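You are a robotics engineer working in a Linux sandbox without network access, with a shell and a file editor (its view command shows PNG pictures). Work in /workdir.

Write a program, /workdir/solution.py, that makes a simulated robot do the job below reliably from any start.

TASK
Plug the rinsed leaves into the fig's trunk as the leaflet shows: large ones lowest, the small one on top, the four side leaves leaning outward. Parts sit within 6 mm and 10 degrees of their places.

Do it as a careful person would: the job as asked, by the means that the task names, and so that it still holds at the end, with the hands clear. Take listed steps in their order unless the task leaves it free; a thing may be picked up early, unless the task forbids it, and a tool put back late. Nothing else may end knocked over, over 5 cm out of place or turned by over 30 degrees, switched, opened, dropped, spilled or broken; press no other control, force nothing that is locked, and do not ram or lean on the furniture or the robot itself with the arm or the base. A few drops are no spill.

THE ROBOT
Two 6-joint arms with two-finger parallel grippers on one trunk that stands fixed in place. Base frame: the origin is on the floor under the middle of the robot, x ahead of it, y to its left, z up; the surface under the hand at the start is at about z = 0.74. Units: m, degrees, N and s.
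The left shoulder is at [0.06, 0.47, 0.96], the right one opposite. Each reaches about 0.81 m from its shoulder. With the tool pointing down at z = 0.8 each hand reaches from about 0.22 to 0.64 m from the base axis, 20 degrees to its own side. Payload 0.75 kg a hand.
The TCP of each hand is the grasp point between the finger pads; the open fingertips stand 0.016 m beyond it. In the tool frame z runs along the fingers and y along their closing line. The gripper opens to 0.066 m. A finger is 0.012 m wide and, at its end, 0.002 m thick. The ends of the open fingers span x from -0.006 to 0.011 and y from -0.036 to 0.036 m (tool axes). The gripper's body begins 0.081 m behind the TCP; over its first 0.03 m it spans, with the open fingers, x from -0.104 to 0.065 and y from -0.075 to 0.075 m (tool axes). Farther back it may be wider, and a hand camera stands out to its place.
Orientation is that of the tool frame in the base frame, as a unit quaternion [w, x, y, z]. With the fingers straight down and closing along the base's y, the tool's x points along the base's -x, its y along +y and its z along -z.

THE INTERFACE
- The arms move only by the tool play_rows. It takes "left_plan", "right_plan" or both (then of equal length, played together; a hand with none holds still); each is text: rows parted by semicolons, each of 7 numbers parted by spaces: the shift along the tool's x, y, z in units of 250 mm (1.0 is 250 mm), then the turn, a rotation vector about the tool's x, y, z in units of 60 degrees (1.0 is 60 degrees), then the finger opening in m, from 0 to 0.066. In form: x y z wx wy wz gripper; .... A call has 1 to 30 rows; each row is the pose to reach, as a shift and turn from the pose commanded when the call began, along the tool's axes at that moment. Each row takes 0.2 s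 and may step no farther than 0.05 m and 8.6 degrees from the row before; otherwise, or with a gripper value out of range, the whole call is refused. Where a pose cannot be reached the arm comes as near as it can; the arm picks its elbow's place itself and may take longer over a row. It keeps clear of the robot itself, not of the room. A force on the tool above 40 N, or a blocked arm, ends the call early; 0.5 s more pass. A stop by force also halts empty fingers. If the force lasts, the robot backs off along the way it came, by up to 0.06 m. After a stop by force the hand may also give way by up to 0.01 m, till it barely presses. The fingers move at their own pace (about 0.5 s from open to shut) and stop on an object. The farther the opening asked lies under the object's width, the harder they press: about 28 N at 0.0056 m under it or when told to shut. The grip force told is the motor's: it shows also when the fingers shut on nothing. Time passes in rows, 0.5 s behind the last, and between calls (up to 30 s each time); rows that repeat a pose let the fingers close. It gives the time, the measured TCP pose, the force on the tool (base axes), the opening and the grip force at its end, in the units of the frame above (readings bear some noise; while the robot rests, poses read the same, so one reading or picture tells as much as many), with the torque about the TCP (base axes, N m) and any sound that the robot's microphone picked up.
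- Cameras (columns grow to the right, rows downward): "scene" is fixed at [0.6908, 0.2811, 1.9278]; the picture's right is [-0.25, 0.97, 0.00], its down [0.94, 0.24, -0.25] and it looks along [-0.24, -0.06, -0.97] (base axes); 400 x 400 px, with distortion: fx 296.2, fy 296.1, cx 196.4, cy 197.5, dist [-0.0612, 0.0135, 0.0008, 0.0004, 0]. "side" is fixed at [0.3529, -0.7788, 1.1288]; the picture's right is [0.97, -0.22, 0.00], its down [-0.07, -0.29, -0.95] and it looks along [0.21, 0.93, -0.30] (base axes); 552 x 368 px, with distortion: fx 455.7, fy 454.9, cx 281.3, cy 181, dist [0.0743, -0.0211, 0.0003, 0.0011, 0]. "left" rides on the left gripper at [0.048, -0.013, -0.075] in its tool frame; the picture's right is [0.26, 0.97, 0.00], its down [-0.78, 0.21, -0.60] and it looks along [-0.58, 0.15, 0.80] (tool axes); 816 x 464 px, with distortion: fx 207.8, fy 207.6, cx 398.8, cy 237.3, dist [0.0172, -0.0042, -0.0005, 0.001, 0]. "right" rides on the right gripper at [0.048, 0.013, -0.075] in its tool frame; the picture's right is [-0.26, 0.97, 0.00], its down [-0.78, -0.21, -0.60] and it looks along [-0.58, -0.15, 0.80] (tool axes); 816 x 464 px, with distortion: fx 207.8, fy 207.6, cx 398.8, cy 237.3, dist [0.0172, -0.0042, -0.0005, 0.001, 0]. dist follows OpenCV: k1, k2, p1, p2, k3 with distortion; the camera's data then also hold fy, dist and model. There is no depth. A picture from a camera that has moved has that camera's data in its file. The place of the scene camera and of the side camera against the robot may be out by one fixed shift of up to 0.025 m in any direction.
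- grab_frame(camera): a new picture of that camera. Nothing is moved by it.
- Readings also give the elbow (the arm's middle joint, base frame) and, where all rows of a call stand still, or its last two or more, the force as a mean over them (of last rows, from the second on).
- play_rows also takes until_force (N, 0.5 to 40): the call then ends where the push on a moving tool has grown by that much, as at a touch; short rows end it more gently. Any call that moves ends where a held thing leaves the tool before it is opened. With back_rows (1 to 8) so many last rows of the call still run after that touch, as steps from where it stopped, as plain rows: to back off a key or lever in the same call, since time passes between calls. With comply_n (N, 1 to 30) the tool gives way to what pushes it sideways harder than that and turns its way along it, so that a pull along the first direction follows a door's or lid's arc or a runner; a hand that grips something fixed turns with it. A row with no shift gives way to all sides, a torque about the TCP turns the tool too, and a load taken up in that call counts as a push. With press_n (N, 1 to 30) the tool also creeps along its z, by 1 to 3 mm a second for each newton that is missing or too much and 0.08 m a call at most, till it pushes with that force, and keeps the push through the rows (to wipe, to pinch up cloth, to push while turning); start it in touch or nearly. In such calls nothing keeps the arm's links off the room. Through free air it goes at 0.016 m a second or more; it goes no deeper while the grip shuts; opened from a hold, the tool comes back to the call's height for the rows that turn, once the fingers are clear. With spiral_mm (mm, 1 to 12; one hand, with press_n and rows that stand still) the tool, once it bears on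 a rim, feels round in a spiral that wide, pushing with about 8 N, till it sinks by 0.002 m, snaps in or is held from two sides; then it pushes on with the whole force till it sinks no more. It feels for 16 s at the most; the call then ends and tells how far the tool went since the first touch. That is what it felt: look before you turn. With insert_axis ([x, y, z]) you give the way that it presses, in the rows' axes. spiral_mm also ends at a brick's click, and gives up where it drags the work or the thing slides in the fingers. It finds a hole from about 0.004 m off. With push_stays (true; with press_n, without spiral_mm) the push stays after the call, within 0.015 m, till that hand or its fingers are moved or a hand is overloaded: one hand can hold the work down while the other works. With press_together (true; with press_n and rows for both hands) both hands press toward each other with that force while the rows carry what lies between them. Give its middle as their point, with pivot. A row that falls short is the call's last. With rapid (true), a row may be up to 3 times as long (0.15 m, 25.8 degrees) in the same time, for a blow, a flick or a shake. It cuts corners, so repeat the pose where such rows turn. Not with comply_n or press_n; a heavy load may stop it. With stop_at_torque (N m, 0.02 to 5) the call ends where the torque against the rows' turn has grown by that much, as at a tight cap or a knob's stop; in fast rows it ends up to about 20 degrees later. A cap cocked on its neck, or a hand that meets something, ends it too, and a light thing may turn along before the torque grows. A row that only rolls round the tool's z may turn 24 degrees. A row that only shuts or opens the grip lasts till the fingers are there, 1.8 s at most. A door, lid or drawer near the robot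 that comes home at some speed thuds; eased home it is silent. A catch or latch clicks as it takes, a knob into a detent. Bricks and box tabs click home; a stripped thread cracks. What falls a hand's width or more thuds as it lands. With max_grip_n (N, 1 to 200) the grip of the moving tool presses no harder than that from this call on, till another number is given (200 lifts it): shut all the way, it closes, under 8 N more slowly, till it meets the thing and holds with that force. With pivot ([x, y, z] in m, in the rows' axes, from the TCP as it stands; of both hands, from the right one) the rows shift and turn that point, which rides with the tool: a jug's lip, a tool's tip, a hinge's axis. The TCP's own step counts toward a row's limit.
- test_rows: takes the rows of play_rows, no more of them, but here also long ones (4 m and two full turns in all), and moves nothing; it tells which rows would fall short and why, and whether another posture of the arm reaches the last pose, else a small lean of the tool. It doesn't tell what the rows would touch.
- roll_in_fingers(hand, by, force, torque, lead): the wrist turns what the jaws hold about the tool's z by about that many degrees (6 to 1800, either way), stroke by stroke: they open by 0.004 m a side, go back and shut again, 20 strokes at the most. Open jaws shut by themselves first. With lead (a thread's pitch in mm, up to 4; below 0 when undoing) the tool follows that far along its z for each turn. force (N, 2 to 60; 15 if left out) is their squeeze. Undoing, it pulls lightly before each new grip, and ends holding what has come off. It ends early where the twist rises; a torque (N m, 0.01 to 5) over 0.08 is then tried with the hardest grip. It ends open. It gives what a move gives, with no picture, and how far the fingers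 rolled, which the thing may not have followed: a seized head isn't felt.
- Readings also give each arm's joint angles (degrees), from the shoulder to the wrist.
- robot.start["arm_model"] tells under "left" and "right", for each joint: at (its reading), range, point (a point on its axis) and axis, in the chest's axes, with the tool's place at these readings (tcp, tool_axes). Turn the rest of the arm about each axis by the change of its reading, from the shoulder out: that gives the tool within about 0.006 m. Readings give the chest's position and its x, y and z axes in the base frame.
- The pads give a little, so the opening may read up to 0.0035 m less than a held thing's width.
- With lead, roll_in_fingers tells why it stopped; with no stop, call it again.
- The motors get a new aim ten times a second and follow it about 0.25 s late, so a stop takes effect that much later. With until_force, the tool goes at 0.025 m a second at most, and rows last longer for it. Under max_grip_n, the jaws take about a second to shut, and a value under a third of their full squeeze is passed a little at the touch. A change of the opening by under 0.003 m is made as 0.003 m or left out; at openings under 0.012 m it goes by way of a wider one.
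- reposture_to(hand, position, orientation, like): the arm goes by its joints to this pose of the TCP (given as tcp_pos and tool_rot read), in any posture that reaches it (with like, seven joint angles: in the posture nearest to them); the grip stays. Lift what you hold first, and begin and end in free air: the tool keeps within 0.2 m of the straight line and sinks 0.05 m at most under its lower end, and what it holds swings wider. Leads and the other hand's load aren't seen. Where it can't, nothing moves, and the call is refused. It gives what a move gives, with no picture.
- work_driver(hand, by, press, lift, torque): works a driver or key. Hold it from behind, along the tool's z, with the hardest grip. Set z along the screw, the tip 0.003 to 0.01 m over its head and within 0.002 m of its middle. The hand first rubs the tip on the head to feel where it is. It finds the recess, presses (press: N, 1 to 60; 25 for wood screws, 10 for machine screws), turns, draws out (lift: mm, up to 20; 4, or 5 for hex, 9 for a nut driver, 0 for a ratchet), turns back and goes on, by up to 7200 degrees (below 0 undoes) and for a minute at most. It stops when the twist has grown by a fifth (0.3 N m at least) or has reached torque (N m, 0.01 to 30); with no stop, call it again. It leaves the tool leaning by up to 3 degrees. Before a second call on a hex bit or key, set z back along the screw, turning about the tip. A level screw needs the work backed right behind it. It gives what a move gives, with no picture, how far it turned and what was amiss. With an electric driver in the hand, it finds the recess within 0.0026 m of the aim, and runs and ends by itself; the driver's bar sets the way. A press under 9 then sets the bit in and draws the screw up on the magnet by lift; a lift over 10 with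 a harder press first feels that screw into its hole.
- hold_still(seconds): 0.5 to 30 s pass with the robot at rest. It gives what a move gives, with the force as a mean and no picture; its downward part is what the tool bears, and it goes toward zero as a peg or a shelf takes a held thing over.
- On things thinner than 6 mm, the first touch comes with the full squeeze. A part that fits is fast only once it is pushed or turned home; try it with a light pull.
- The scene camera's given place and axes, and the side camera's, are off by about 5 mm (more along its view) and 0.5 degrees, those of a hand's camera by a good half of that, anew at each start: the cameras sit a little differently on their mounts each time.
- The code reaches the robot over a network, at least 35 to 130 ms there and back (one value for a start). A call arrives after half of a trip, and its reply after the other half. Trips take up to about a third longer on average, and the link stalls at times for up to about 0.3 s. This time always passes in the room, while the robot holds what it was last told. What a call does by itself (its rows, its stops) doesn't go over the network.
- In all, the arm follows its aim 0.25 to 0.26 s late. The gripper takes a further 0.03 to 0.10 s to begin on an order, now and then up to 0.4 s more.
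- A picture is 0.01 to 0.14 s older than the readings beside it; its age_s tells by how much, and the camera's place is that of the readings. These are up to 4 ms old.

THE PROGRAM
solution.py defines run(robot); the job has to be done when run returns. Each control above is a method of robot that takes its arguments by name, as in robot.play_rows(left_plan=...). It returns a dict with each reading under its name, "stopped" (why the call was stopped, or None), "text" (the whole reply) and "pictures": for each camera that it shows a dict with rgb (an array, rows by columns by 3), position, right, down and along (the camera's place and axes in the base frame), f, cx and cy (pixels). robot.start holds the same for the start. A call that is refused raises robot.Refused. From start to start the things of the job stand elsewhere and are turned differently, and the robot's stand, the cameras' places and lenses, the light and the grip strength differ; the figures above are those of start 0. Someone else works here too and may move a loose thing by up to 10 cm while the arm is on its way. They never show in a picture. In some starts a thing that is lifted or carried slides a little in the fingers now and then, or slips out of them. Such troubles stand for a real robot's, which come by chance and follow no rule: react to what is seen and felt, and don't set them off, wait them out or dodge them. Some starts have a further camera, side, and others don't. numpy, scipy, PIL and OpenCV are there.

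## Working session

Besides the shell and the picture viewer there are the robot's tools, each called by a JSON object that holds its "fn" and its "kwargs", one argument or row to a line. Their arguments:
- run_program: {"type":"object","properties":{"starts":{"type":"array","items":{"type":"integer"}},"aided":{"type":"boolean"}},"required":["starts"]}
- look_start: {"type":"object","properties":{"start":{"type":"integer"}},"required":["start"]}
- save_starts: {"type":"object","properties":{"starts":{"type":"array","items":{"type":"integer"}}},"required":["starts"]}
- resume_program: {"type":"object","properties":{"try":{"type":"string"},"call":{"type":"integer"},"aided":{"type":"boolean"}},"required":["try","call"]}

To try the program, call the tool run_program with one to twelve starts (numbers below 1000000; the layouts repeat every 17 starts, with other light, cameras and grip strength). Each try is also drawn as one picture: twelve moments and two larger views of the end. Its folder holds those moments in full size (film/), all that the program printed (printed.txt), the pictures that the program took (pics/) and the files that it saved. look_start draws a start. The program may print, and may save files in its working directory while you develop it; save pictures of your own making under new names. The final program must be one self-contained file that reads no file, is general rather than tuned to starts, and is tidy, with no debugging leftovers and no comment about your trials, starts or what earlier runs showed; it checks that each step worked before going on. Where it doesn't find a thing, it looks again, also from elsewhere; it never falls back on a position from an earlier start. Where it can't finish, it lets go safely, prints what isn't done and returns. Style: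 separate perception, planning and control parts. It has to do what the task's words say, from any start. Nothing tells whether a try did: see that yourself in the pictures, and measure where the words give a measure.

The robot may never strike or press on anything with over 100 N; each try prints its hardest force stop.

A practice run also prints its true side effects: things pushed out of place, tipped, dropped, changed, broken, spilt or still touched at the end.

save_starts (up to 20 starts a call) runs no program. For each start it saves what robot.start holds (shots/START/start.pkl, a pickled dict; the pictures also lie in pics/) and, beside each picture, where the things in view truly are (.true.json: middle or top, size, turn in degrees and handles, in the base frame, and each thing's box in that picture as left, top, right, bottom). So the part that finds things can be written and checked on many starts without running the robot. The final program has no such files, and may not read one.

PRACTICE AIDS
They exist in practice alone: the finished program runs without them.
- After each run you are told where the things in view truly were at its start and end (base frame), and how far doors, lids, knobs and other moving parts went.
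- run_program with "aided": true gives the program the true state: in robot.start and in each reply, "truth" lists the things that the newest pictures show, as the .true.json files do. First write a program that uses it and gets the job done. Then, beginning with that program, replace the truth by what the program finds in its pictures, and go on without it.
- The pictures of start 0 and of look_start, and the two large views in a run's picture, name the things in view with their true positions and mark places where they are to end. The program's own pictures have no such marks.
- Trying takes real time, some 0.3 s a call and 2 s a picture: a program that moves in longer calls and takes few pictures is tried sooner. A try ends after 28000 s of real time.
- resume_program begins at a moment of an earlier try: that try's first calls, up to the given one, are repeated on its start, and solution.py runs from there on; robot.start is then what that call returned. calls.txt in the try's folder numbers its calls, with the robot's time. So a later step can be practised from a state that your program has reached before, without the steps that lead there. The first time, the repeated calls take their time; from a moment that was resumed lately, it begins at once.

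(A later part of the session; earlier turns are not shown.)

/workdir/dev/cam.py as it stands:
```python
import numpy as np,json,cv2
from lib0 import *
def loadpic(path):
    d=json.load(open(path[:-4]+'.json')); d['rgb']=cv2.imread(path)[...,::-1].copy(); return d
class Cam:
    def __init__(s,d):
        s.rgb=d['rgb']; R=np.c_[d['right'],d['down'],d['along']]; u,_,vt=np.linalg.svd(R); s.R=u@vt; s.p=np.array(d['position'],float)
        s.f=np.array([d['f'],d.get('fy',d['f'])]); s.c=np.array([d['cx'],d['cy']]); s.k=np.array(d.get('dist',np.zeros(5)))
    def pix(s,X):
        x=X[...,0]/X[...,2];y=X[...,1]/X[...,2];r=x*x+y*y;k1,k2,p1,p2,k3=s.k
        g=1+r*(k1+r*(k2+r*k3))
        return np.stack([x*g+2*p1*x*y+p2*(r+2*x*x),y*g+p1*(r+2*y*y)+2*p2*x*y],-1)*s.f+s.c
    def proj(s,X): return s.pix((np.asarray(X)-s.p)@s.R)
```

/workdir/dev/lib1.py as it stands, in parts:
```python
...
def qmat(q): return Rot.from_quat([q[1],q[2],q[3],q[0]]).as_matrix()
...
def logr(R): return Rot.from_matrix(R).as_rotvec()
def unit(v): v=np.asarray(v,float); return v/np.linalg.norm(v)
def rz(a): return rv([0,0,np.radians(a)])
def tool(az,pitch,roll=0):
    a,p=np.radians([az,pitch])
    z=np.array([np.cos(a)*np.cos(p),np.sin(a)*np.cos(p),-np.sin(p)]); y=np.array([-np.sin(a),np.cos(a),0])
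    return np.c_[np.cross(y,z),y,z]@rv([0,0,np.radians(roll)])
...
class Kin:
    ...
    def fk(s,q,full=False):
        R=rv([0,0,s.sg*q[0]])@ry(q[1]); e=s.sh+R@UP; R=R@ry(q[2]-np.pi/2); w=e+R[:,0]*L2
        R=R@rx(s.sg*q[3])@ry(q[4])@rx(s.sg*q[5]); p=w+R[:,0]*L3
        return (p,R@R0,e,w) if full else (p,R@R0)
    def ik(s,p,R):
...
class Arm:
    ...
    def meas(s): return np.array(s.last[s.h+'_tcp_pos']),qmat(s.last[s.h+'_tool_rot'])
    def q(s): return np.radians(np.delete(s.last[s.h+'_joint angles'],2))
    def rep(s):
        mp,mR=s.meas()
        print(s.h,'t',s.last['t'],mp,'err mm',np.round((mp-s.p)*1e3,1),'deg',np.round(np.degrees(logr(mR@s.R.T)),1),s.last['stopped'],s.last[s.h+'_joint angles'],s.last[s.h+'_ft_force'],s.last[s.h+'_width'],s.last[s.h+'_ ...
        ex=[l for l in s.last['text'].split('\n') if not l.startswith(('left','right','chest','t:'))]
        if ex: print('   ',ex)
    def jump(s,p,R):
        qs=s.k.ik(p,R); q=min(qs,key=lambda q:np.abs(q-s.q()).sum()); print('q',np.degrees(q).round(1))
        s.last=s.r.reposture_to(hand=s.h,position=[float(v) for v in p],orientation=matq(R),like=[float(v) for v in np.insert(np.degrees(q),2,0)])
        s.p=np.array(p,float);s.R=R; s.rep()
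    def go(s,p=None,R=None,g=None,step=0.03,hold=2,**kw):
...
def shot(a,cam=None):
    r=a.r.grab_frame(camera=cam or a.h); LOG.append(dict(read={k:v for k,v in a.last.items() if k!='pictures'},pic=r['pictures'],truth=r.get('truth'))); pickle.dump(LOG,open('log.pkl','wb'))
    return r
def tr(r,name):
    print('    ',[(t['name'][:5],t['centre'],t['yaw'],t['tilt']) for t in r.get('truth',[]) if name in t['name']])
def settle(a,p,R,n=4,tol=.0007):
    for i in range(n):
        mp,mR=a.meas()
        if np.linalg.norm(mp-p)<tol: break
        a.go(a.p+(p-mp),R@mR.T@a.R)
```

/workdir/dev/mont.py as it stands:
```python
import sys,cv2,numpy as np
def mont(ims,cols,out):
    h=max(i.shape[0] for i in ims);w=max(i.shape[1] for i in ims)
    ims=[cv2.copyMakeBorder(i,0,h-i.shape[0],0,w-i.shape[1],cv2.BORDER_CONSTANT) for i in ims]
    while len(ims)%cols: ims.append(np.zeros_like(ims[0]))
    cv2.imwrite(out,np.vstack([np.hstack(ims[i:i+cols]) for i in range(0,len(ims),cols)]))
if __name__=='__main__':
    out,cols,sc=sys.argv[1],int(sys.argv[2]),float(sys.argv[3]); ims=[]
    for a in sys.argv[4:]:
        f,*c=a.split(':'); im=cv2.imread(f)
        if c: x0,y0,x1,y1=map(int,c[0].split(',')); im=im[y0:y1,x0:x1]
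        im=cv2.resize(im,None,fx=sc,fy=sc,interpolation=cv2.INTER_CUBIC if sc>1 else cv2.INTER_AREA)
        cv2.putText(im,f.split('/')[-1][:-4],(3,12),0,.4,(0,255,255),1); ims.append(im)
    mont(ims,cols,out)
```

View /workdir/tmp/a.png

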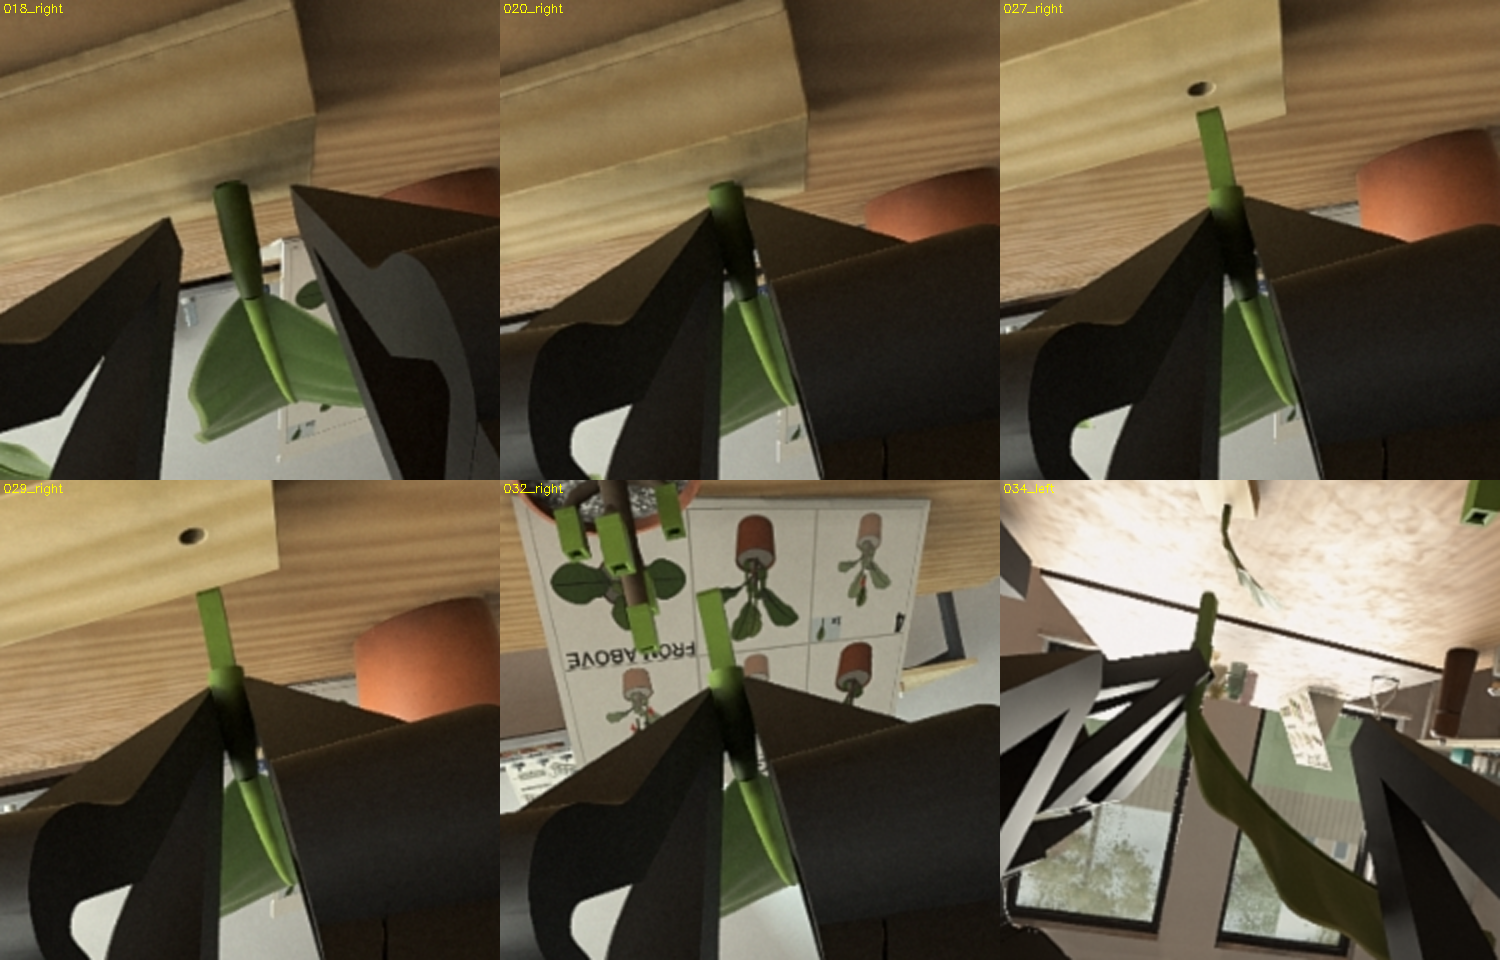

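```bash
cd /workdir; cat dev/lib1.py > solution.py; cat >> solution.py <<'E'
def run(robot):
    R=Arm(robot,'right');L=Arm(robot,'left')
    L.go([0.35,0.35,1.0],tool(0,60))
    az=-9
    T=tool(az,35); stem=np.array([.427,-.214,.783]); g=stem-T[:,2]*.008; back=rz(az)@[-1,0,0]
    R.go([.33,-.25,1.0],tool(19,70))
    R.jump(g+back*.06+[0,0,.1],T)
    R.go(g+back*.03+[0,0,.02],T,g=.03)
    R.go(g+[.003,.002,.005]); settle(R,g,T,2); r=shot(R); tr(r,'large'); tr(r,'block')
    R.go(g=0,hold=5); r=shot(R); tr(r,'large'); tr(r,'block')
    for i in range(3):
        Q=rz(-10); R.go(stem+Q@(R.p-stem),Q@R.R); r=shot(R); tr(r,'large'); tr(r,'block')
    R.go(R.p+[0,0,.04],step=.004); r=shot(R); tr(r,'large'); tr(r,'block')
    R.go([.5,-.12,.95],tool(0,35)); r=shot(R); tr(r,'large')
    rec=[]
    p0=R.p.copy()
    Arm.rep=lambda s:None
    for ax in (2,1,0):
        for k in [1,2,3,4,5,6,5,4,3,2,1,0,-1,-2,-3,-4,-5,-6,-5,-4,-3,-2,-1,0]:
            d=np.zeros(3); d[ax]=k*.002; R.go(p0+d); rec.append((R.p.copy(),R.R.copy(),*R.meas(),R.q(),R.last['right_mean force']))
    pickle.dump(rec,open('rec.pkl','wb'))
E
```

```text
(no output)
```

{"fn": "run_program", "kwargs": {
  "starts": [2],
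  "aided": true
}}

```text
start 2: the program ran to its end; ended at 108 s after 92 calls; force stops 0; side effects: fig large b is still touched; picture: runs/006_start2/film.png
truly, at the start (base frame, m): potted fig trunk middle [0.595, -0.037, 0.829], turned -77.0 degrees; medium fig leaf middle [0.443, 0.304, 0.8], turned 9.0 degrees; small fig leaf middle [0.437, 0.197, 0.801], turned 9.0 degrees; large fig leaf middle [0.498, 0.1, 0.795], turned 9.0 degrees; large fig leaf middle [0.482, -0.195, 0.795], turned 19.0 degrees; medium fig leaf middle [0.496, -0.301, 0.8], turned 19.0 degrees; drying block middle [0.423, 0.195, 0.751], turned -81.0 degrees; drying block middle [0.444, -0.264, 0.751], turned -71.0 degrees
truly, at the end (base frame, m): potted fig trunk middle [0.595, -0.037, 0.829], turned -77.0 degrees; medium fig leaf middle [0.443, 0.304, 0.8], turned 9.0 degrees; small fig leaf middle [0.437, 0.197, 0.801], turned 9.0 degrees; large fig leaf middle [0.498, 0.1, 0.795], turned 9.0 degrees; large fig leaf middle [0.553, -0.093, 0.94], turned 36.0 degrees; medium fig leaf middle [0.6, -0.193, 0.893], turned 38.0 degrees; drying block middle [0.526, -0.165, 0.871], turned -56.0 degrees; drying block middle [0.423, 0.195, 0.751], turned -81.0 degrees; leaflet middle [0.831, 0.084, 0.873], turned -97.0 degrees
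ht t 10.7 [ 0.4226 -0.2134  0.7869] err mm [-0.4 -4.6 -4.1] deg [-0.4  0.7  0. ] None [54.5, 34.6, 0.0, 120.4, -96.9, 47.6, 149.3] [-1.9, -2.6, 3.4] 0.0299 0.0
right t 11.9 [ 0.4204 -0.2111  0.7871] err mm [-0.5 -2.7 -4.6] deg [-0.2  0.6  0.2] None [55.0, 34.6, 0.0, 120.4, -96.7, 47.8, 149.3] [0.0, 0.1, 1.0] 0.0299 0.0
     [('large', [0.498, 0.1, 0.795], 9.0, 2), ('large', [0.484, -0.197, 0.796], 18.0, 3)]
     [('dryin', [0.445, -0.263, 0.751], -72.0, 0), ('dryin', [0.423, 0.195, 0.751], -81.0, 0)]
right t 13.9 [ 0.4203 -0.212   0.7867] err mm [-0.6 -3.6 -5. ] deg [-1.2  0.9  0.6] None [55.0, 34.6, 0.0, 120.4, -96.4, 47.8, 148.0] [-0.5, -1.1, 2.0] 0.0076 32.6
     [('large', [0.498, 0.1, 0.795], 9.0, 2), ('large', [0.484, -0.198, 0.797], 19.0, 4)]
     [('dryin', [0.445, -0.264, 0.751], -72.0, 0), ('dryin', [0.423, 0.195, 0.751], -81.0, 0)]
right t 15.3 [ 0.4207 -0.2113  0.7889] err mm [-1.2 -3.9 -2.8] deg [-1.3  0.6  0.7] None [56.7, 36.9, 0.0, 114.0, -83.0, 53.5, 142.9] [-0.6, -3.3, 4.3] 0.0076 33.4
     [('large', [0.498, 0.1, 0.795], 9.0, 2), ('large', [0.486, -0.207, 0.799], 10.0, 4)]
     [('dryin', [0.445, -0.264, 0.752], -72.0, 1), ('dryin', [0.423, 0.195, 0.751], -81.0, 0)]
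right t 16.8 [ 0.4233 -0.2091  0.7896] err mm [ 0.1 -2.4 -2.1] deg [-1.3  0.7  1. ] None [57.3, 39.9, 0.0, 106.5, -72.2, 59.9, 139.0] [-0.8, -3.7, 4.8] 0.0076 32.9
     [('large', [0.498, 0.1, 0.795], 9.0, 2), ('large', [0.488, -0.213, 0.8], 3.0, 3)]
     [('dryin', [0.446, -0.264, 0.753], -73.0, 1), ('dryin', [0.423, 0.195, 0.751], -81.0, 0)]
right t 18.2 [ 0.4236 -0.2086  0.7904] err mm [-0.9 -2.5 -1.3] deg [-1.4  0.8  1.3] None [57.3, 43.0, 0.0, 98.9, -63.5, 67.0, 137.0] [-1.0, -3.2, 4.2] 0.0072 32.4
     [('large', [0.498, 0.1, 0.795], 9.0, 2), ('large', [0.488, -0.217, 0.801], 0.0, 3)]
     [('dryin', [0.446, -0.265, 0.753], -73.0, 2), ('dryin', [0.423, 0.195, 0.751], -81.0, 0)]
right t 21.4 [ 0.4209 -0.2098  0.8166] err mm [ -3.6  -3.7 -15.1] deg [-0.9  1.1 -0.2] None [57.3, 39.1, 0.0, 99.4, -60.9, 68.9, 134.2] [3.2, 4.9, -5.8] 0.0072 32.6
     [('large', [0.498, 0.1, 0.795], 9.0, 2), ('large', [0.485, -0.22, 0.827], -2.0, 5)]
     [('dryin', [0.426, -0.267, 0.774], -92.0, 7), ('dryin', [0.423, 0.195, 0.751], -81.0, 0)]
right t 23.9 [ 0.4952 -0.1242  0.9237] err mm [ -4.8  -4.2 -26.3] deg [-1.9  2.  -0.6] None [51.9, 27.2, 0.0, 94.1, -67.2, 44.3, 96.6] [0.5, 0.2, -5.2] 0.0072 32.8
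     [('large', [0.498, 0.1, 0.795], 9.0, 2), ('large', [0.552, -0.095, 0.929], 37.0, 7)]
```

```bash
cd /workdir/dev; python3 - <<'E'
from lib1 import *
rec=pickle.load(open('../runs/006_start2/rec.pkl','rb')); k=Kin('right')
for i,(pc,Rc,pm,Rm,q,f) in enumerate(rec):
    qc=min(k.ik(pc,Rc),key=lambda a:np.abs(a-q).sum()); 
    if i==0: p0=pc-[0,0,.002]; m0=pm; q0=q;qc0=qc
    if i<47: print(np.round((pc-p0)*1e3).astype(int),np.round((pm-m0)*1e3,1),'qc',np.round(np.degrees(qc-qc0),2),'q',np.round(np.degrees(q-q0),1),np.round(f,1))
E
```

```text
[0 0 2] [0. 0. 0.] qc [0. 0. 0. 0. 0. 0.] q [0. 0. 0. 0. 0. 0.] [ 0.5  1.6 -5.5]
[0 0 4] [0.9 1.7 2.3] qc [ 0.   -0.18 -0.14  0.29  0.12 -0.41] q [ 0.   0.  -0.4  0.3  0.  -0.5] [ 0.3  0.3 -5.2]
[0 0 6] [1.2 2.2 3.8] qc [ 0.   -0.35 -0.27  0.59  0.24 -0.82] q [-0.1 -0.1 -0.6  0.6  0.1 -1. ] [ 0.4  0.7 -5.8]
[0 0 8] [1.  1.9 4.9] qc [ 0.   -0.52 -0.42  0.88  0.37 -1.23] q [-0.1 -0.3 -0.7  1.   0.2 -1.4] [ 0.7  0.5 -5.6]
[ 0  0 10] [1.3 2.4 6.4] qc [ 0.   -0.69 -0.56  1.17  0.5  -1.64] q [-0.1 -0.3 -0.9  1.2  0.3 -1.8] [ 0.8  1.  -5.7]
[ 0  0 12] [1.2 2.4 9. ] qc [ 0.   -0.86 -0.7   1.46  0.63 -2.05] q [-0.1 -0.6 -1.1  1.6  0.4 -2.3] [ 0.9  1.1 -5.7]
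[ 0  0 10] [1.4 2.5 9.5] qc [ 0.   -0.69 -0.56  1.17  0.5  -1.64] q [-0.1 -0.6 -1.1  1.6  0.4 -2.3] [ 1.4  1.7 -4.3]
[0 0 8] [ 1.9  2.6 10.4] qc [ 0.   -0.52 -0.42  0.88  0.37 -1.23] q [-0.1 -0.6 -1.1  1.3  0.4 -1.8] [ 2.6  3.7 -3.3]
[0 0 6] [ 2.7  2.6 11.1] qc [ 0.   -0.35 -0.27  0.59  0.24 -0.82] q [-0.2 -0.7 -1.   0.9  0.2 -1.4] [ 4.6  6.1 -2.7]
[0 0 4] [ 2.6  2.1 10.6] qc [ 0.   -0.18 -0.14  0.29  0.12 -0.41] q [-0.2 -0.7 -0.8  0.6  0.2 -1. ] [ 3.9  5.8 -2.6]
[0 0 2] [ 2.7  2.4 10.9] qc [0. 0. 0. 0. 0. 0.] q [-0.2 -0.7 -0.8  0.4  0.  -0.8] [ 2.9  4.2 -2. ]
[0 0 0] [2.2 2.  9.8] qc [ 0.    0.18  0.13 -0.3  -0.12  0.41] q [-0.2 -0.7 -0.5  0.  -0.1 -0.1] [ 3.2  4.8 -1.9]
[ 0  0 -2] [2.3 2.2 9.9] qc [ 0.    0.36  0.26 -0.59 -0.24  0.83] q [-0.2 -0.7 -0.5 -0.1 -0.2  0.1] [ 1.8  2.9 -1.3]
[ 0  0 -4] [ 2.6  2.2 10.2] qc [ 0.    0.54  0.39 -0.89 -0.35  1.24] q [-0.2 -0.7 -0.4 -0.3 -0.2  0.4] [ 1.1  1.9 -0.6]
[ 0  0 -6] [ 3.3  2.7 10.6] qc [ 0.    0.72  0.52 -1.19 -0.47  1.65] q [-0.2 -0.7 -0.4 -0.7 -0.4  0.9] [0.7 1.  0.1]
[ 0  0 -8] [ 3.4  2.7 10.2] qc [ 0.    0.91  0.64 -1.49 -0.58  2.07] q [-0.2 -0.7 -0.2 -1.1 -0.5  1.5] [0.6 0.9 0.9]
[  0   0 -10] [ 3.1  2.5 10.1] qc [ 0.    1.09  0.76 -1.79 -0.69  2.48] q [-0.2 -0.7 -0.2 -1.1 -0.5  1.7] [0.2 0.4 0.4]
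[  0   0 -12] [3.5 2.7 8.4] qc [ 0.    1.28  0.88 -2.09 -0.8   2.9 ] q [-0.2 -0.5 -0.1 -1.5 -0.7  2.1] [0.3 0.9 1.1]
[  0   0 -10] [3.4 2.6 7.9] qc [ 0.    1.09  0.76 -1.79 -0.69  2.48] q [-0.2 -0.5  0.  -1.5 -0.7  2.1] [-0.1  0.5  0.2]
[ 0  0 -8] [3.  2.3 7.5] qc [ 0.    0.91  0.64 -1.49 -0.58  2.07] q [-0.2 -0.5  0.  -1.4 -0.7  1.8] [ 0.2  0.2 -0.5]
[ 0  0 -6] [2.4 2.2 6.5] qc [ 0.    0.72  0.52 -1.19 -0.47  1.65] q [-0.2 -0.5  0.  -0.9 -0.7  1.2] [-1.2 -2.  -1.7]
[ 0  0 -4] [2.4 2.2 6.5] qc [ 0.    0.54  0.39 -0.89 -0.35  1.24] q [-0.2 -0.5  0.  -0.9 -0.7  1. ] [-0.4 -0.2 -2.3]
[ 0  0 -2] [2.1 1.9 6.1] qc [ 0.    0.36  0.26 -0.59 -0.24  0.83] q [-0.2 -0.5 -0.1 -0.6 -0.6  0.7] [ 0.2 -0.6 -2.6]
[0 0 0] [1.7 1.4 6.1] qc [ 0.    0.18  0.13 -0.3  -0.12  0.41] q [-0.2 -0.5 -0.2 -0.1 -0.3  0. ] [-1.3 -2.4 -3.4]
[0 2 0] [3.5 2.8 9.9] qc [ 0.16  0.44 -0.31 -0.1   0.08  0.25] q [-0.2 -0.5 -0.8  0.1 -0.1 -0.1] [-2.3 -3.9 -2. ]
[0 4 0] [ 3.8  4.5 12.1] qc [ 0.32  0.7  -0.76  0.09  0.28  0.09] q [-0.1 -0.5 -1.2  0.2  0.1 -0.2] [-3.3 -5.3 -1.4]
[0 6 0] [ 3.8  5.8 13. ] qc [ 0.47  0.97 -1.21  0.28  0.48 -0.08] q [ 0.  -0.5 -1.4  0.3  0.2 -0.3] [-3.3 -5.2 -1. ]
[0 8 0] [ 3.3  8.1 13.9] qc [ 0.63  1.24 -1.66  0.47  0.68 -0.24] q [ 0.2 -0.3 -2.   0.6  0.5 -0.5] [-4.  -5.4 -1.2]
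[ 0 10  0] [ 2.1 10.1 13.7] qc [ 0.78  1.5  -2.11  0.65  0.88 -0.41] q [ 0.5 -0.1 -2.2  0.7  0.7 -0.5] [-3.9 -5.6 -0.8]
[ 0 12  0] [ 2.4 12.2 13.4] qc [ 0.94  1.77 -2.57  0.84  1.08 -0.58] q [ 0.6  0.2 -2.7  0.8  0.9 -0.6] [-3.8 -5.9 -0.9]
[ 0 10  0] [ 2.5 12.3 13.4] qc [ 0.78  1.5  -2.11  0.65  0.88 -0.41] q [ 0.6  0.2 -2.7  0.9  0.9 -0.6] [-2.3 -2.9 -0.7]
[0 8 0] [ 2.5 12.2 13.2] qc [ 0.63  1.24 -1.66  0.47  0.68 -0.24] q [ 0.6  0.2 -2.7  0.8  0.8 -0.6] [ 1.5  2.4 -0.2]
[0 6 0] [ 2.3 10.2 11.2] qc [ 0.47  0.97 -1.21  0.28  0.48 -0.08] q [ 0.5  0.2 -2.3  0.7  0.6 -0.6] [ 2.5  3.9 -0.8]
[0 4 0] [1.8 9.  9.3] qc [ 0.32  0.7  -0.76  0.09  0.28  0.09] q [ 0.5  0.2 -1.9  0.7  0.6 -0.6] [ 2.7  4.5 -1.8]
[0 2 0] [1.7 7.  7.1] qc [ 0.16  0.44 -0.31 -0.1   0.08  0.25] q [ 0.3  0.2 -1.4  0.3  0.4 -0.3] [ 3.7  5.5 -2.6]
[0 0 0] [1.7 4.4 4.3] qc [ 0.    0.18  0.13 -0.3  -0.12  0.41] q [ 0.1  0.1 -0.9  0.1  0.1  0. ] [ 4.1  5.9 -2.8]
[ 0 -2  0] [1.4 2.2 2.5] qc [-0.16 -0.08  0.57 -0.49 -0.32  0.57] q [-0.1  0.  -0.4 -0.1 -0.1  0.1] [ 5.1  6.9 -3.8]
[ 0 -4  0] [ 2.1 -0.5  2.2] qc [-0.32 -0.34  1.01 -0.68 -0.52  0.73] q [-0.3 -0.2  0.1 -0.3 -0.5  0.2] [ 4.7  7.  -3.8]
[ 0 -6  0] [ 3.3 -3.   2.2] qc [-0.48 -0.6   1.44 -0.87 -0.71  0.89] q [-0.7 -0.5  0.4 -0.5 -0.8  0.3] [ 5.   7.1 -4.1]
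[ 0 -8  0] [ 2.3 -4.4  2.5] qc [-0.65 -0.86  1.88 -1.07 -0.91  1.05] q [-0.7 -0.8  0.9 -0.7 -0.9  0.5] [ 4.7  6.9 -3.9]
[  0 -10   0] [ 2.5 -6.3  2.5] qc [-0.81 -1.12  2.3  -1.26 -1.11  1.21] q [-0.8 -0.9  1.2 -0.8 -1.   0.5] [ 4.8  7.  -4.1]
[  0 -12   0] [ 3.7 -7.4  2.7] qc [-0.98 -1.37  2.73 -1.45 -1.31  1.36] q [-1.1 -1.   1.2 -0.8 -1.1  0.5] [ 4.8  6.3 -4. ]
[  0 -10   0] [ 3.7 -7.4  2.9] qc [-0.81 -1.12  2.3  -1.26 -1.11  1.21] q [-1.1 -1.   1.2 -0.8 -1.2  0.5] [ 2.7  3.4 -3.7]
[ 0 -8  0] [ 3.4 -7.4  3.2] qc [-0.65 -0.86  1.88 -1.07 -0.91  1.05] q [-1.  -1.   1.2 -0.7 -1.1  0.5] [ 0.4 -0.4 -4. ]
[ 0 -6  0] [ 2.9 -5.7  4.9] qc [-0.48 -0.6   1.44 -0.87 -0.71  0.89] q [-0.9 -1.1  1.  -0.5 -0.9  0.3] [-0.6 -1.4 -3.6]
[ 0 -4  0] [ 3.8 -4.6  7.1] qc [-0.32 -0.34  1.01 -0.68 -0.52  0.73] q [-0.8 -1.1  0.5 -0.3 -0.8  0. ] [-1.1 -2.2 -3.4]
[ 0 -2  0] [ 4.3 -1.9 10.1] qc [-0.16 -0.08  0.57 -0.49 -0.32  0.57] q [-0.7 -1.1  0.  -0.1 -0.6 -0.1] [-1.9 -3.  -2.4]
```

```bash
cd /workdir; cat >> dev/lib1.py <<'E'
def path(a,p,R,g=None):
    """joint-space line as rows"""
    if g is not None: a.g=g
    q0=min(a.k.ik(a.p,a.R),key=lambda q:np.abs(q-a.q()).sum()); q1=min(a.k.ik(p,R),key=lambda q:np.abs(q-q0).sum())
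    n=int(np.ceil(np.abs(q1-q0).max()/np.radians(3.5)))+1
    P=[a.k.fk(q0+(q1-q0)*i/n) for i in range(1,n+1)]; P+=[P[-1]]*2
    while P:
        c,P=P[:28],P[28:]
        rows=';'.join(' '.join('%.5f'%v for v in [*(a.R.T@(pp-a.p)/.25),*(np.degrees(logr(a.R.T@RR))/60),a.g]) for pp,RR in c)
        a.last=a.r.play_rows(**{a.h+'_plan':rows}); a.p,a.R=c[-1]
    a.rep()
def look(a,target,az,el,dist,off=25):
    """camera at az/el/dist from the target, which lies off degrees above the picture's middle"""
    d=tool(az,el)[:,2]; R=tool(az,el+36.7-off)
    cam=np.array(target)-d*dist
    return cam-R@[.048,-.013 if a.h=='left' else .013,-.075],R
E
cat dev/lib1.py > solution.py; cat >> solution.py <<'E'
def visit(a,p,R):
    if not a.k.ik(p,R): print('no ik'); return
    try:
        a.jump(p,R); shot(a)
    except Exception as e: print(e)
def run(robot):
    R=Arm(robot,'right');L=Arm(robot,'left')
    L.go([0.35,0.35,1.0],tool(0,60))
    c=np.array([.47,-.255,.80])
    for az,el,d in [(19,75,.22),(19,45,.2),(50,30,.22),(80,25,.23),(109,25,.25),(109,50,.23),(70,60,.22),(-15,30,.21),(-45,30,.22),(-71,35,.23),(-71,55,.23),(19,25,.2)]:
        visit(R,*look(R,c,az,el,d))
    visit(R,[.3,-.25,1.0],tool(19,70))
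    c=np.array([.44,.2,.80])
    for az,el,d in [(9,75,.2),(9,40,.18),(-20,25,.18),(-50,25,.19),(-70,40,.2),(40,25,.19),(60,35,.2),(9,20,.17)]:
        visit(L,*look(L,c,az,el,d))
    visit(L,[.3,.3,1.05],tool(0,60))
    R.go(g=.008)
    T=tool(30,20); p=np.array([.46,-.05,1.03]); visit(R,p,T); c=p-T[:,2]*.06
    for az,el in ((-60,0),(-60,30)):
        visit(L,*look(L,c,az,el,.24,10))
    visit(R,p,tool(30,20,-90)); visit(L,*look(L,c,-60,0,.24,10))
    visit(R,p,tool(30,20,90)); shot(L)
E
```

```text
(no output)
```

{"fn": "run_program", "kwargs": {
  "starts": [2]
}}

```text
start 2: the program ran to its end; ended at 64 s after 59 calls; force stops 0; side effects: none; picture: runs/007_start2/film.png
truly, at the start (base frame, m): potted fig trunk middle [0.595, -0.037, 0.829], turned -77.0 degrees; medium fig leaf middle [0.443, 0.304, 0.8], turned 9.0 degrees; small fig leaf middle [0.437, 0.197, 0.801], turned 9.0 degrees; large fig leaf middle [0.498, 0.1, 0.795], turned 9.0 degrees; large fig leaf middle [0.482, -0.195, 0.795], turned 19.0 degrees; medium fig leaf middle [0.496, -0.301, 0.8], turned 19.0 degrees; drying block middle [0.423, 0.195, 0.751], turned -81.0 degrees; drying block middle [0.444, -0.264, 0.751], turned -71.0 degrees
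truly, at the end (base frame, m): potted fig trunk middle [0.595, -0.037, 0.829], turned -77.0 degrees; medium fig leaf middle [0.443, 0.304, 0.8], turned 9.0 degrees; small fig leaf middle [0.437, 0.197, 0.801], turned 9.0 degrees; large fig leaf middle [0.498, 0.1, 0.795], turned 9.0 degrees; large fig leaf middle [0.482, -0.195, 0.795], turned 19.0 degrees; medium fig leaf middle [0.496, -0.301, 0.8], turned 19.0 degrees; drying block middle [0.423, 0.195, 0.751], turned -81.0 degrees; drying block middle [0.444, -0.264, 0.751], turned -71.0 degrees; leaflet middle [0.831, 0.084, 0.873], turned -97.0 degrees
 mm [ -6.4   2.  -10. ] deg [ 1.1  1.8 -0.1] None [18.1, 7.0, 0.0, 143.6, -57.5, -29.8, 32.7] [-1.6, 0.4, -1.9] 0.0659 0.0
q [  14.5    9.   120.6 -126.8  -39.6   85.4]
left t 38.3 [0.4236 0.2708 0.8934] err mm [-5.   1.5 -6. ] deg [ 0.2  0.7 -0.1] None [14.5, 9.2, 0.0, 121.5, -126.6, -39.3, 84.9] [-6.1, 0.5, 0.8] 0.0659 0.0
q [ 66.   34.   93.3 -51.7  79.3 128.9]
left t 41.4 [0.3668 0.1596 0.8686] err mm [-1.   3.2 -5.4] deg [ 0.7  0.7 -0.4] None [65.9, 34.3, 0.0, 94.1, -51.6, 78.7, 128.6] [-2.3, 6.2, 1.0] 0.0659 0.1
q [ 59.8  40.7  70.9 -36.6  92.8 126.1]
left t 42.7 [0.3883 0.1421 0.8866] err mm [-1.7  2.7 -6.5] deg [ 1.1  0.6 -0.1] None [59.8, 41.2, 0.0, 71.4, -36.6, 92.8, 126.0] [-3.3, 6.6, 0.5] 0.0659 0.1
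q [ 64.5  21.4 126.  -84.4  55.1 141. ]
left t 44.6 [0.3675 0.2049 0.8504] err mm [-0.6  3.1 -9.2] deg [1.2 0.5 0.8] None [64.5, 23.0, 0.0, 125.6, -83.7, 55.4, 140.8] [1.5, -4.7, -4.2] 0.0659 0.2
q [ 50.5 -26.  122.3 -25.   65.7  57.3]
left t 46.6 [0.2985 0.3006 1.0408] err mm [-1.5  0.6 -9.2] deg [ 1.2  0.9 -0.1] None [50.7, -25.2, 0.0, 123.1, -25.1, 65.6, 57.3] [0.0, -0.8, -1.5] 0.0659 0.0
right t 48.3 [ 0.2987 -0.2512  0.9928] err mm [-1.3 -1.2 -7.2] deg [-0.9  0.9 -0.2] None [48.4, -15.2, 0.0, 121.3, -11.4, 58.2, 34.1] [-0.1, 0.1, -1.6] 0.0072 0.1
q [  53.9   15.1  101.7 -102.3   23.   112. ]
right t 50.9 [ 0.4595 -0.0543  1.0198] err mm [ -0.5  -4.3 -10.2] deg [-1.   0.9 -0.7] None [53.9, 15.4, 0.0, 102.6, -101.6, 23.4, 111.5] [-3.5, -4.7, 0.5] 0.0072 0.0
q [  52.4   -2.7  114.8 -124.8   -8.3  121.6]
left t 53.7 [0.3461 0.0627 1.0512] err mm [-0.6  3.2 -8.5] deg [0.8 0.8 0.3] None [52.2, -2.5, 0.0, 115.7, -125.6, -8.4, 122.5] [-3.6, 3.0, -1.1] 0.0659 0.1
q [54.1 12.4 65.9  3.5 68.6 -6.2]
left t 57.0 [0.3599 0.0392 1.1249] err mm [ 0.7  1.3 -9.3] deg [1.  0.5 0.4] None [54.1, 12.7, 0.0, 66.8, 3.0, 68.5, -6.0] [-3.0, 5.7, -4.5] 0.0659 0.2
q [  53.9   15.1  101.7 -102.3   23.    22. ]
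right t 59.0 [ 0.4592 -0.0516  1.0214] err mm [-0.8 -1.6 -8.6] deg [-0.3  0.7 -0.1] None [53.9, 15.5, 0.0, 102.4, -102.8, 23.0, 22.8] [-0.9, -0.3, 0.6] 0.0072 0.2
q [ 52.4  -2.7 114.8  55.2   8.3 -58.4]
left t 61.0 [0.3464 0.0567 1.0462] err mm [ -0.3  -2.8 -13.5] deg [ 1.5  0.8 -0.5] None [52.5, -1.2, 0.0, 114.8, 55.1, 8.6, -58.7] [4.1, -5.0, 0.1] 0.0659 0.1
q [  53.9   15.1  101.7 -102.3   23.  -158. ]
right t 64.2 [ 0.459  -0.0509  1.0215] err mm [-1.  -0.9 -8.5] deg [-0.   0.9 -0.1] None [53.9, 15.6, 0.0, 102.4, -102.9, 22.8, -156.7] [-2.0, -1.3, 0.6] 0.0072 0.0
```

```bash
cd /workdir; P=runs/007_start2/pics; ls $P/*.png | xargs -n1 basename | tr '\n' ' '; python3 dev/mont.py tmp/a.png 2 1 $(ls $P/*_left.png | tail -4)
```

```text
000_left.png 000_right.png 000_scene.png 000_side.png 003_right.png 006_right.png 008_right.png 010_right.png 013_right.png 015_right.png 017_right.png 020_right.png 022_right.png 024_right.png 026_right.png 029_right.png 031_right.png 034_left.png 036_left.png 038_left.png 041_left.png 043_left.png 046_left.png 048_left.png 050_left.png 053_left.png 056_right.png 059_left.png 061_left.png 064_right.png 066_left.png 069_right.png 070_left.png 
```

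View /workdir/tmp/a.png

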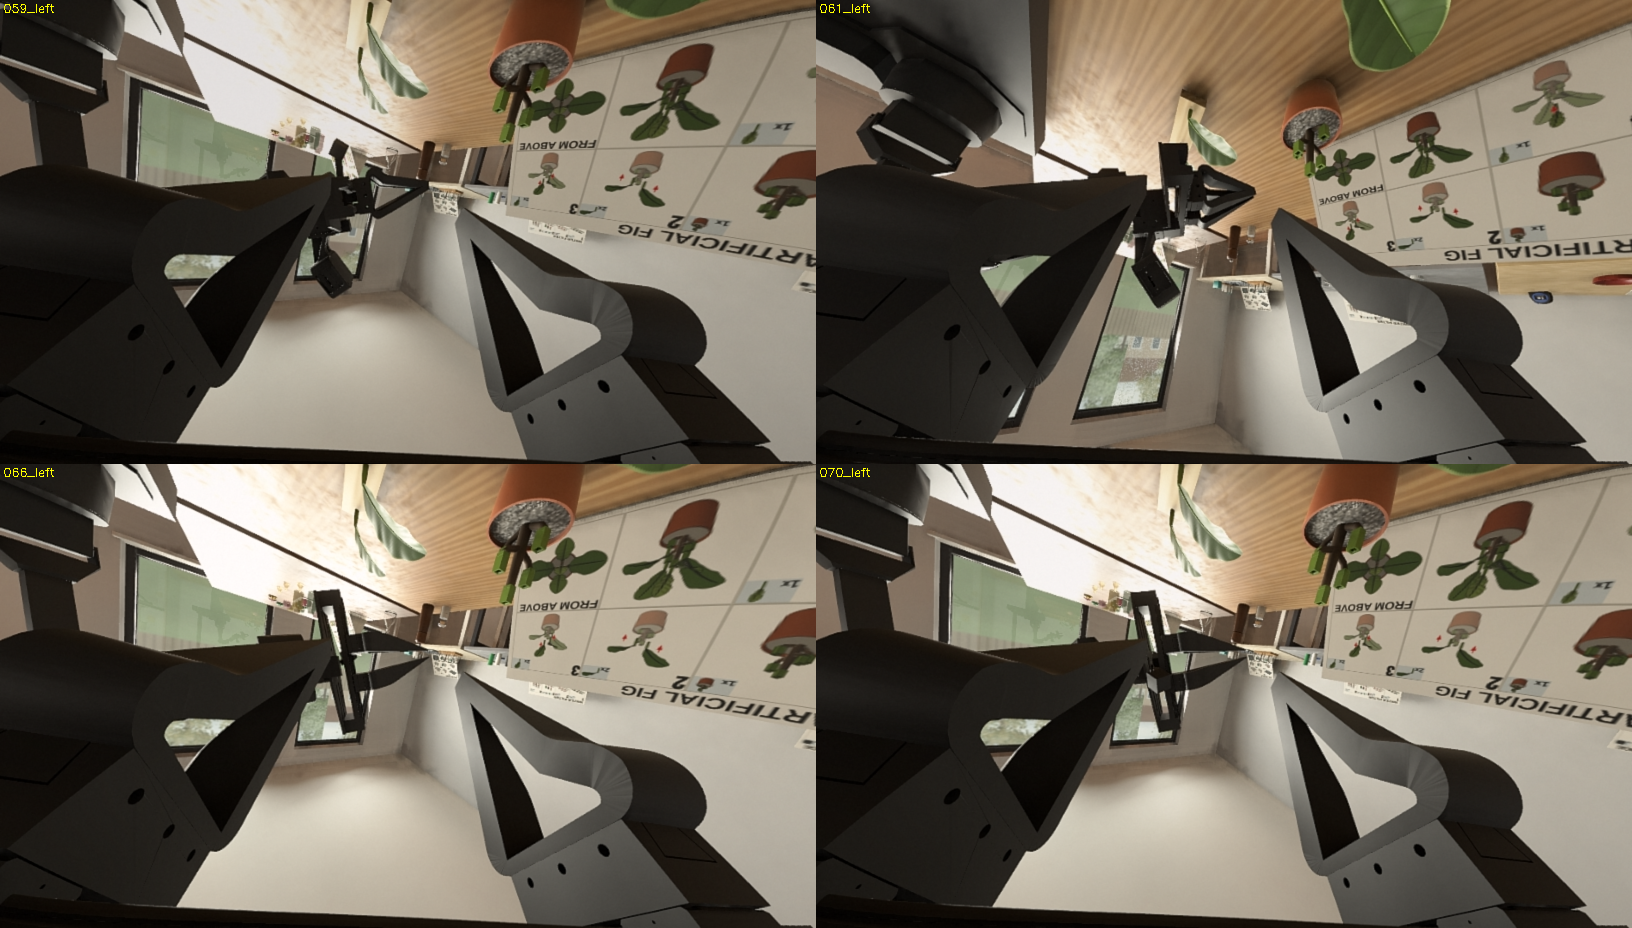

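```bash
cd /workdir; cat > dev/fing.py <<'E'
from cam import *
from mont import mont
def toolcam(d,h):
    c=Cam(d); s=1 if h=='right' else -1
    c.p=np.array([.048,.013*s,-.075]); a=unit([-.58,-.15*s,.80]); r=unit([-.26*s,.97,0]); r=unit(r-a*(a@r)); c.R=np.c_[r,np.cross(a,r),a]; return c
def ray(c,u):
    K=np.array([[c.f[0],0,c.c[0]],[0,c.f[1],c.c[1]],[0,0,1]])
    x=cv2.undistortPoints(np.array(u,float).reshape(-1,1,2),K,c.k).reshape(-1,2); return np.c_[x,np.ones(len(x))]@c.R.T
if __name__=='__main__':
    np.set_printoptions(precision=1,suppress=True)
    L=pickle.load(open('../runs/007_start2/log.pkl','rb'))
    for h in ('left','right'):
        A=[];
        for e in L:
            if h in e['pic']:
                c=Cam(e['pic'][h]); R=qmat(e['read'][h+'_tool_rot']); A.append(np.r_[R.T@(c.p-e['read'][h+'_tcp_pos'])*1e3,(R.T@c.R).T.ravel()*1e3])
        print(h,np.mean(A,0),np.std(A,0))
    c=toolcam(loadpic('../runs/003_start2/pics/018_right.png'),'right')
    for nm,u in dict(tipA=(332,208),tipB=(338,222),a=(301,400),b=(289,413),c=(275,412),d=(185,372),e=(160,352),f=(151,328),g=(160,298),h=(185,278),i=(215,272),j=(240,262)).items():
        r=ray(c,u)[0]; print(nm,(c.p+r*(-.033-c.p[1])/r[1])*1e3)
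    for nm,u in dict(tipA=(465,173),tipB=(465,191),a=(568,377),b=(583,388),d=(650,300),f=(670,252),g=(660,215),h=(630,196),i=(590,197),j=(560,205)).items():
        r=ray(c,u)[0]; print(nm,(c.p+r*(.033-c.p[1])/r[1])*1e3)
E
cd dev; python3 fing.py; cd ..;P=runs/007_start2/pics; python3 dev/mont.py tmp/a.png 3 3.5 $P/059_left.png:300,130,440,300 $P/066_left.png:300,110,440,280 $P/061_left.png:310,130,450,300;  python3 dev/mont.py tmp/b.png 4 1 $(ls $P/*_right.png | sed -n '2,13p' | sed 's/$/:200,20,600,260/') $(ls $P/*_left.png | sed -n '2,9p' | sed 's/$/:200,20,600,260/')
```

```text
left [  47.9  -13.   -74.8  254.5  967.1    1.2 -776.2  205.  -596.3 -576.9
  150.9  802.8] [0.2 0.2 0.3 1.1 0.3 0.9 0.7 1.1 0.7 0.7 0.8 0.5]
right [  48.6   12.6  -75.  -257.3  966.3    0.5 -775.3 -206.1 -596.9 -576.7
 -154.   802.3] [0.4 0.6 0.4 1.2 0.3 1.4 0.9 0.9 1.2 1.1 1.7 0.9]
tipA [  6.5 -33.   19.5]
tipB [ -1.4 -33.   18.2]
a [-16.  -33.  -54.7]
b [-12.6 -33.  -58.3]
c [ -7.3 -33.  -59.3]
d [ 18.4 -33.  -59.7]
e [ 23.9 -33.  -58.8]
f [ 27.5 -33.  -56.8]
g [ 29.9 -33.  -52.8]
h [ 29.6 -33.  -48.1]
i [ 26.4 -33.  -43.6]
j [ 23.8 -33.  -37.9]
tipA [ 9.6 33.  14.3]
tipB [-0.3 33.  17. ]
a [ -5.3  33.  -58.6]
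b [ -1.9  33.  -61.5]
d [ 24.2  33.  -61.8]
f [ 30.   33.  -60.9]
g [ 32.7  33.  -58.9]
h [ 33.   33.  -55.7]
i [ 30.7  33.  -51.2]
j [ 26.9  33.  -46.5]
```

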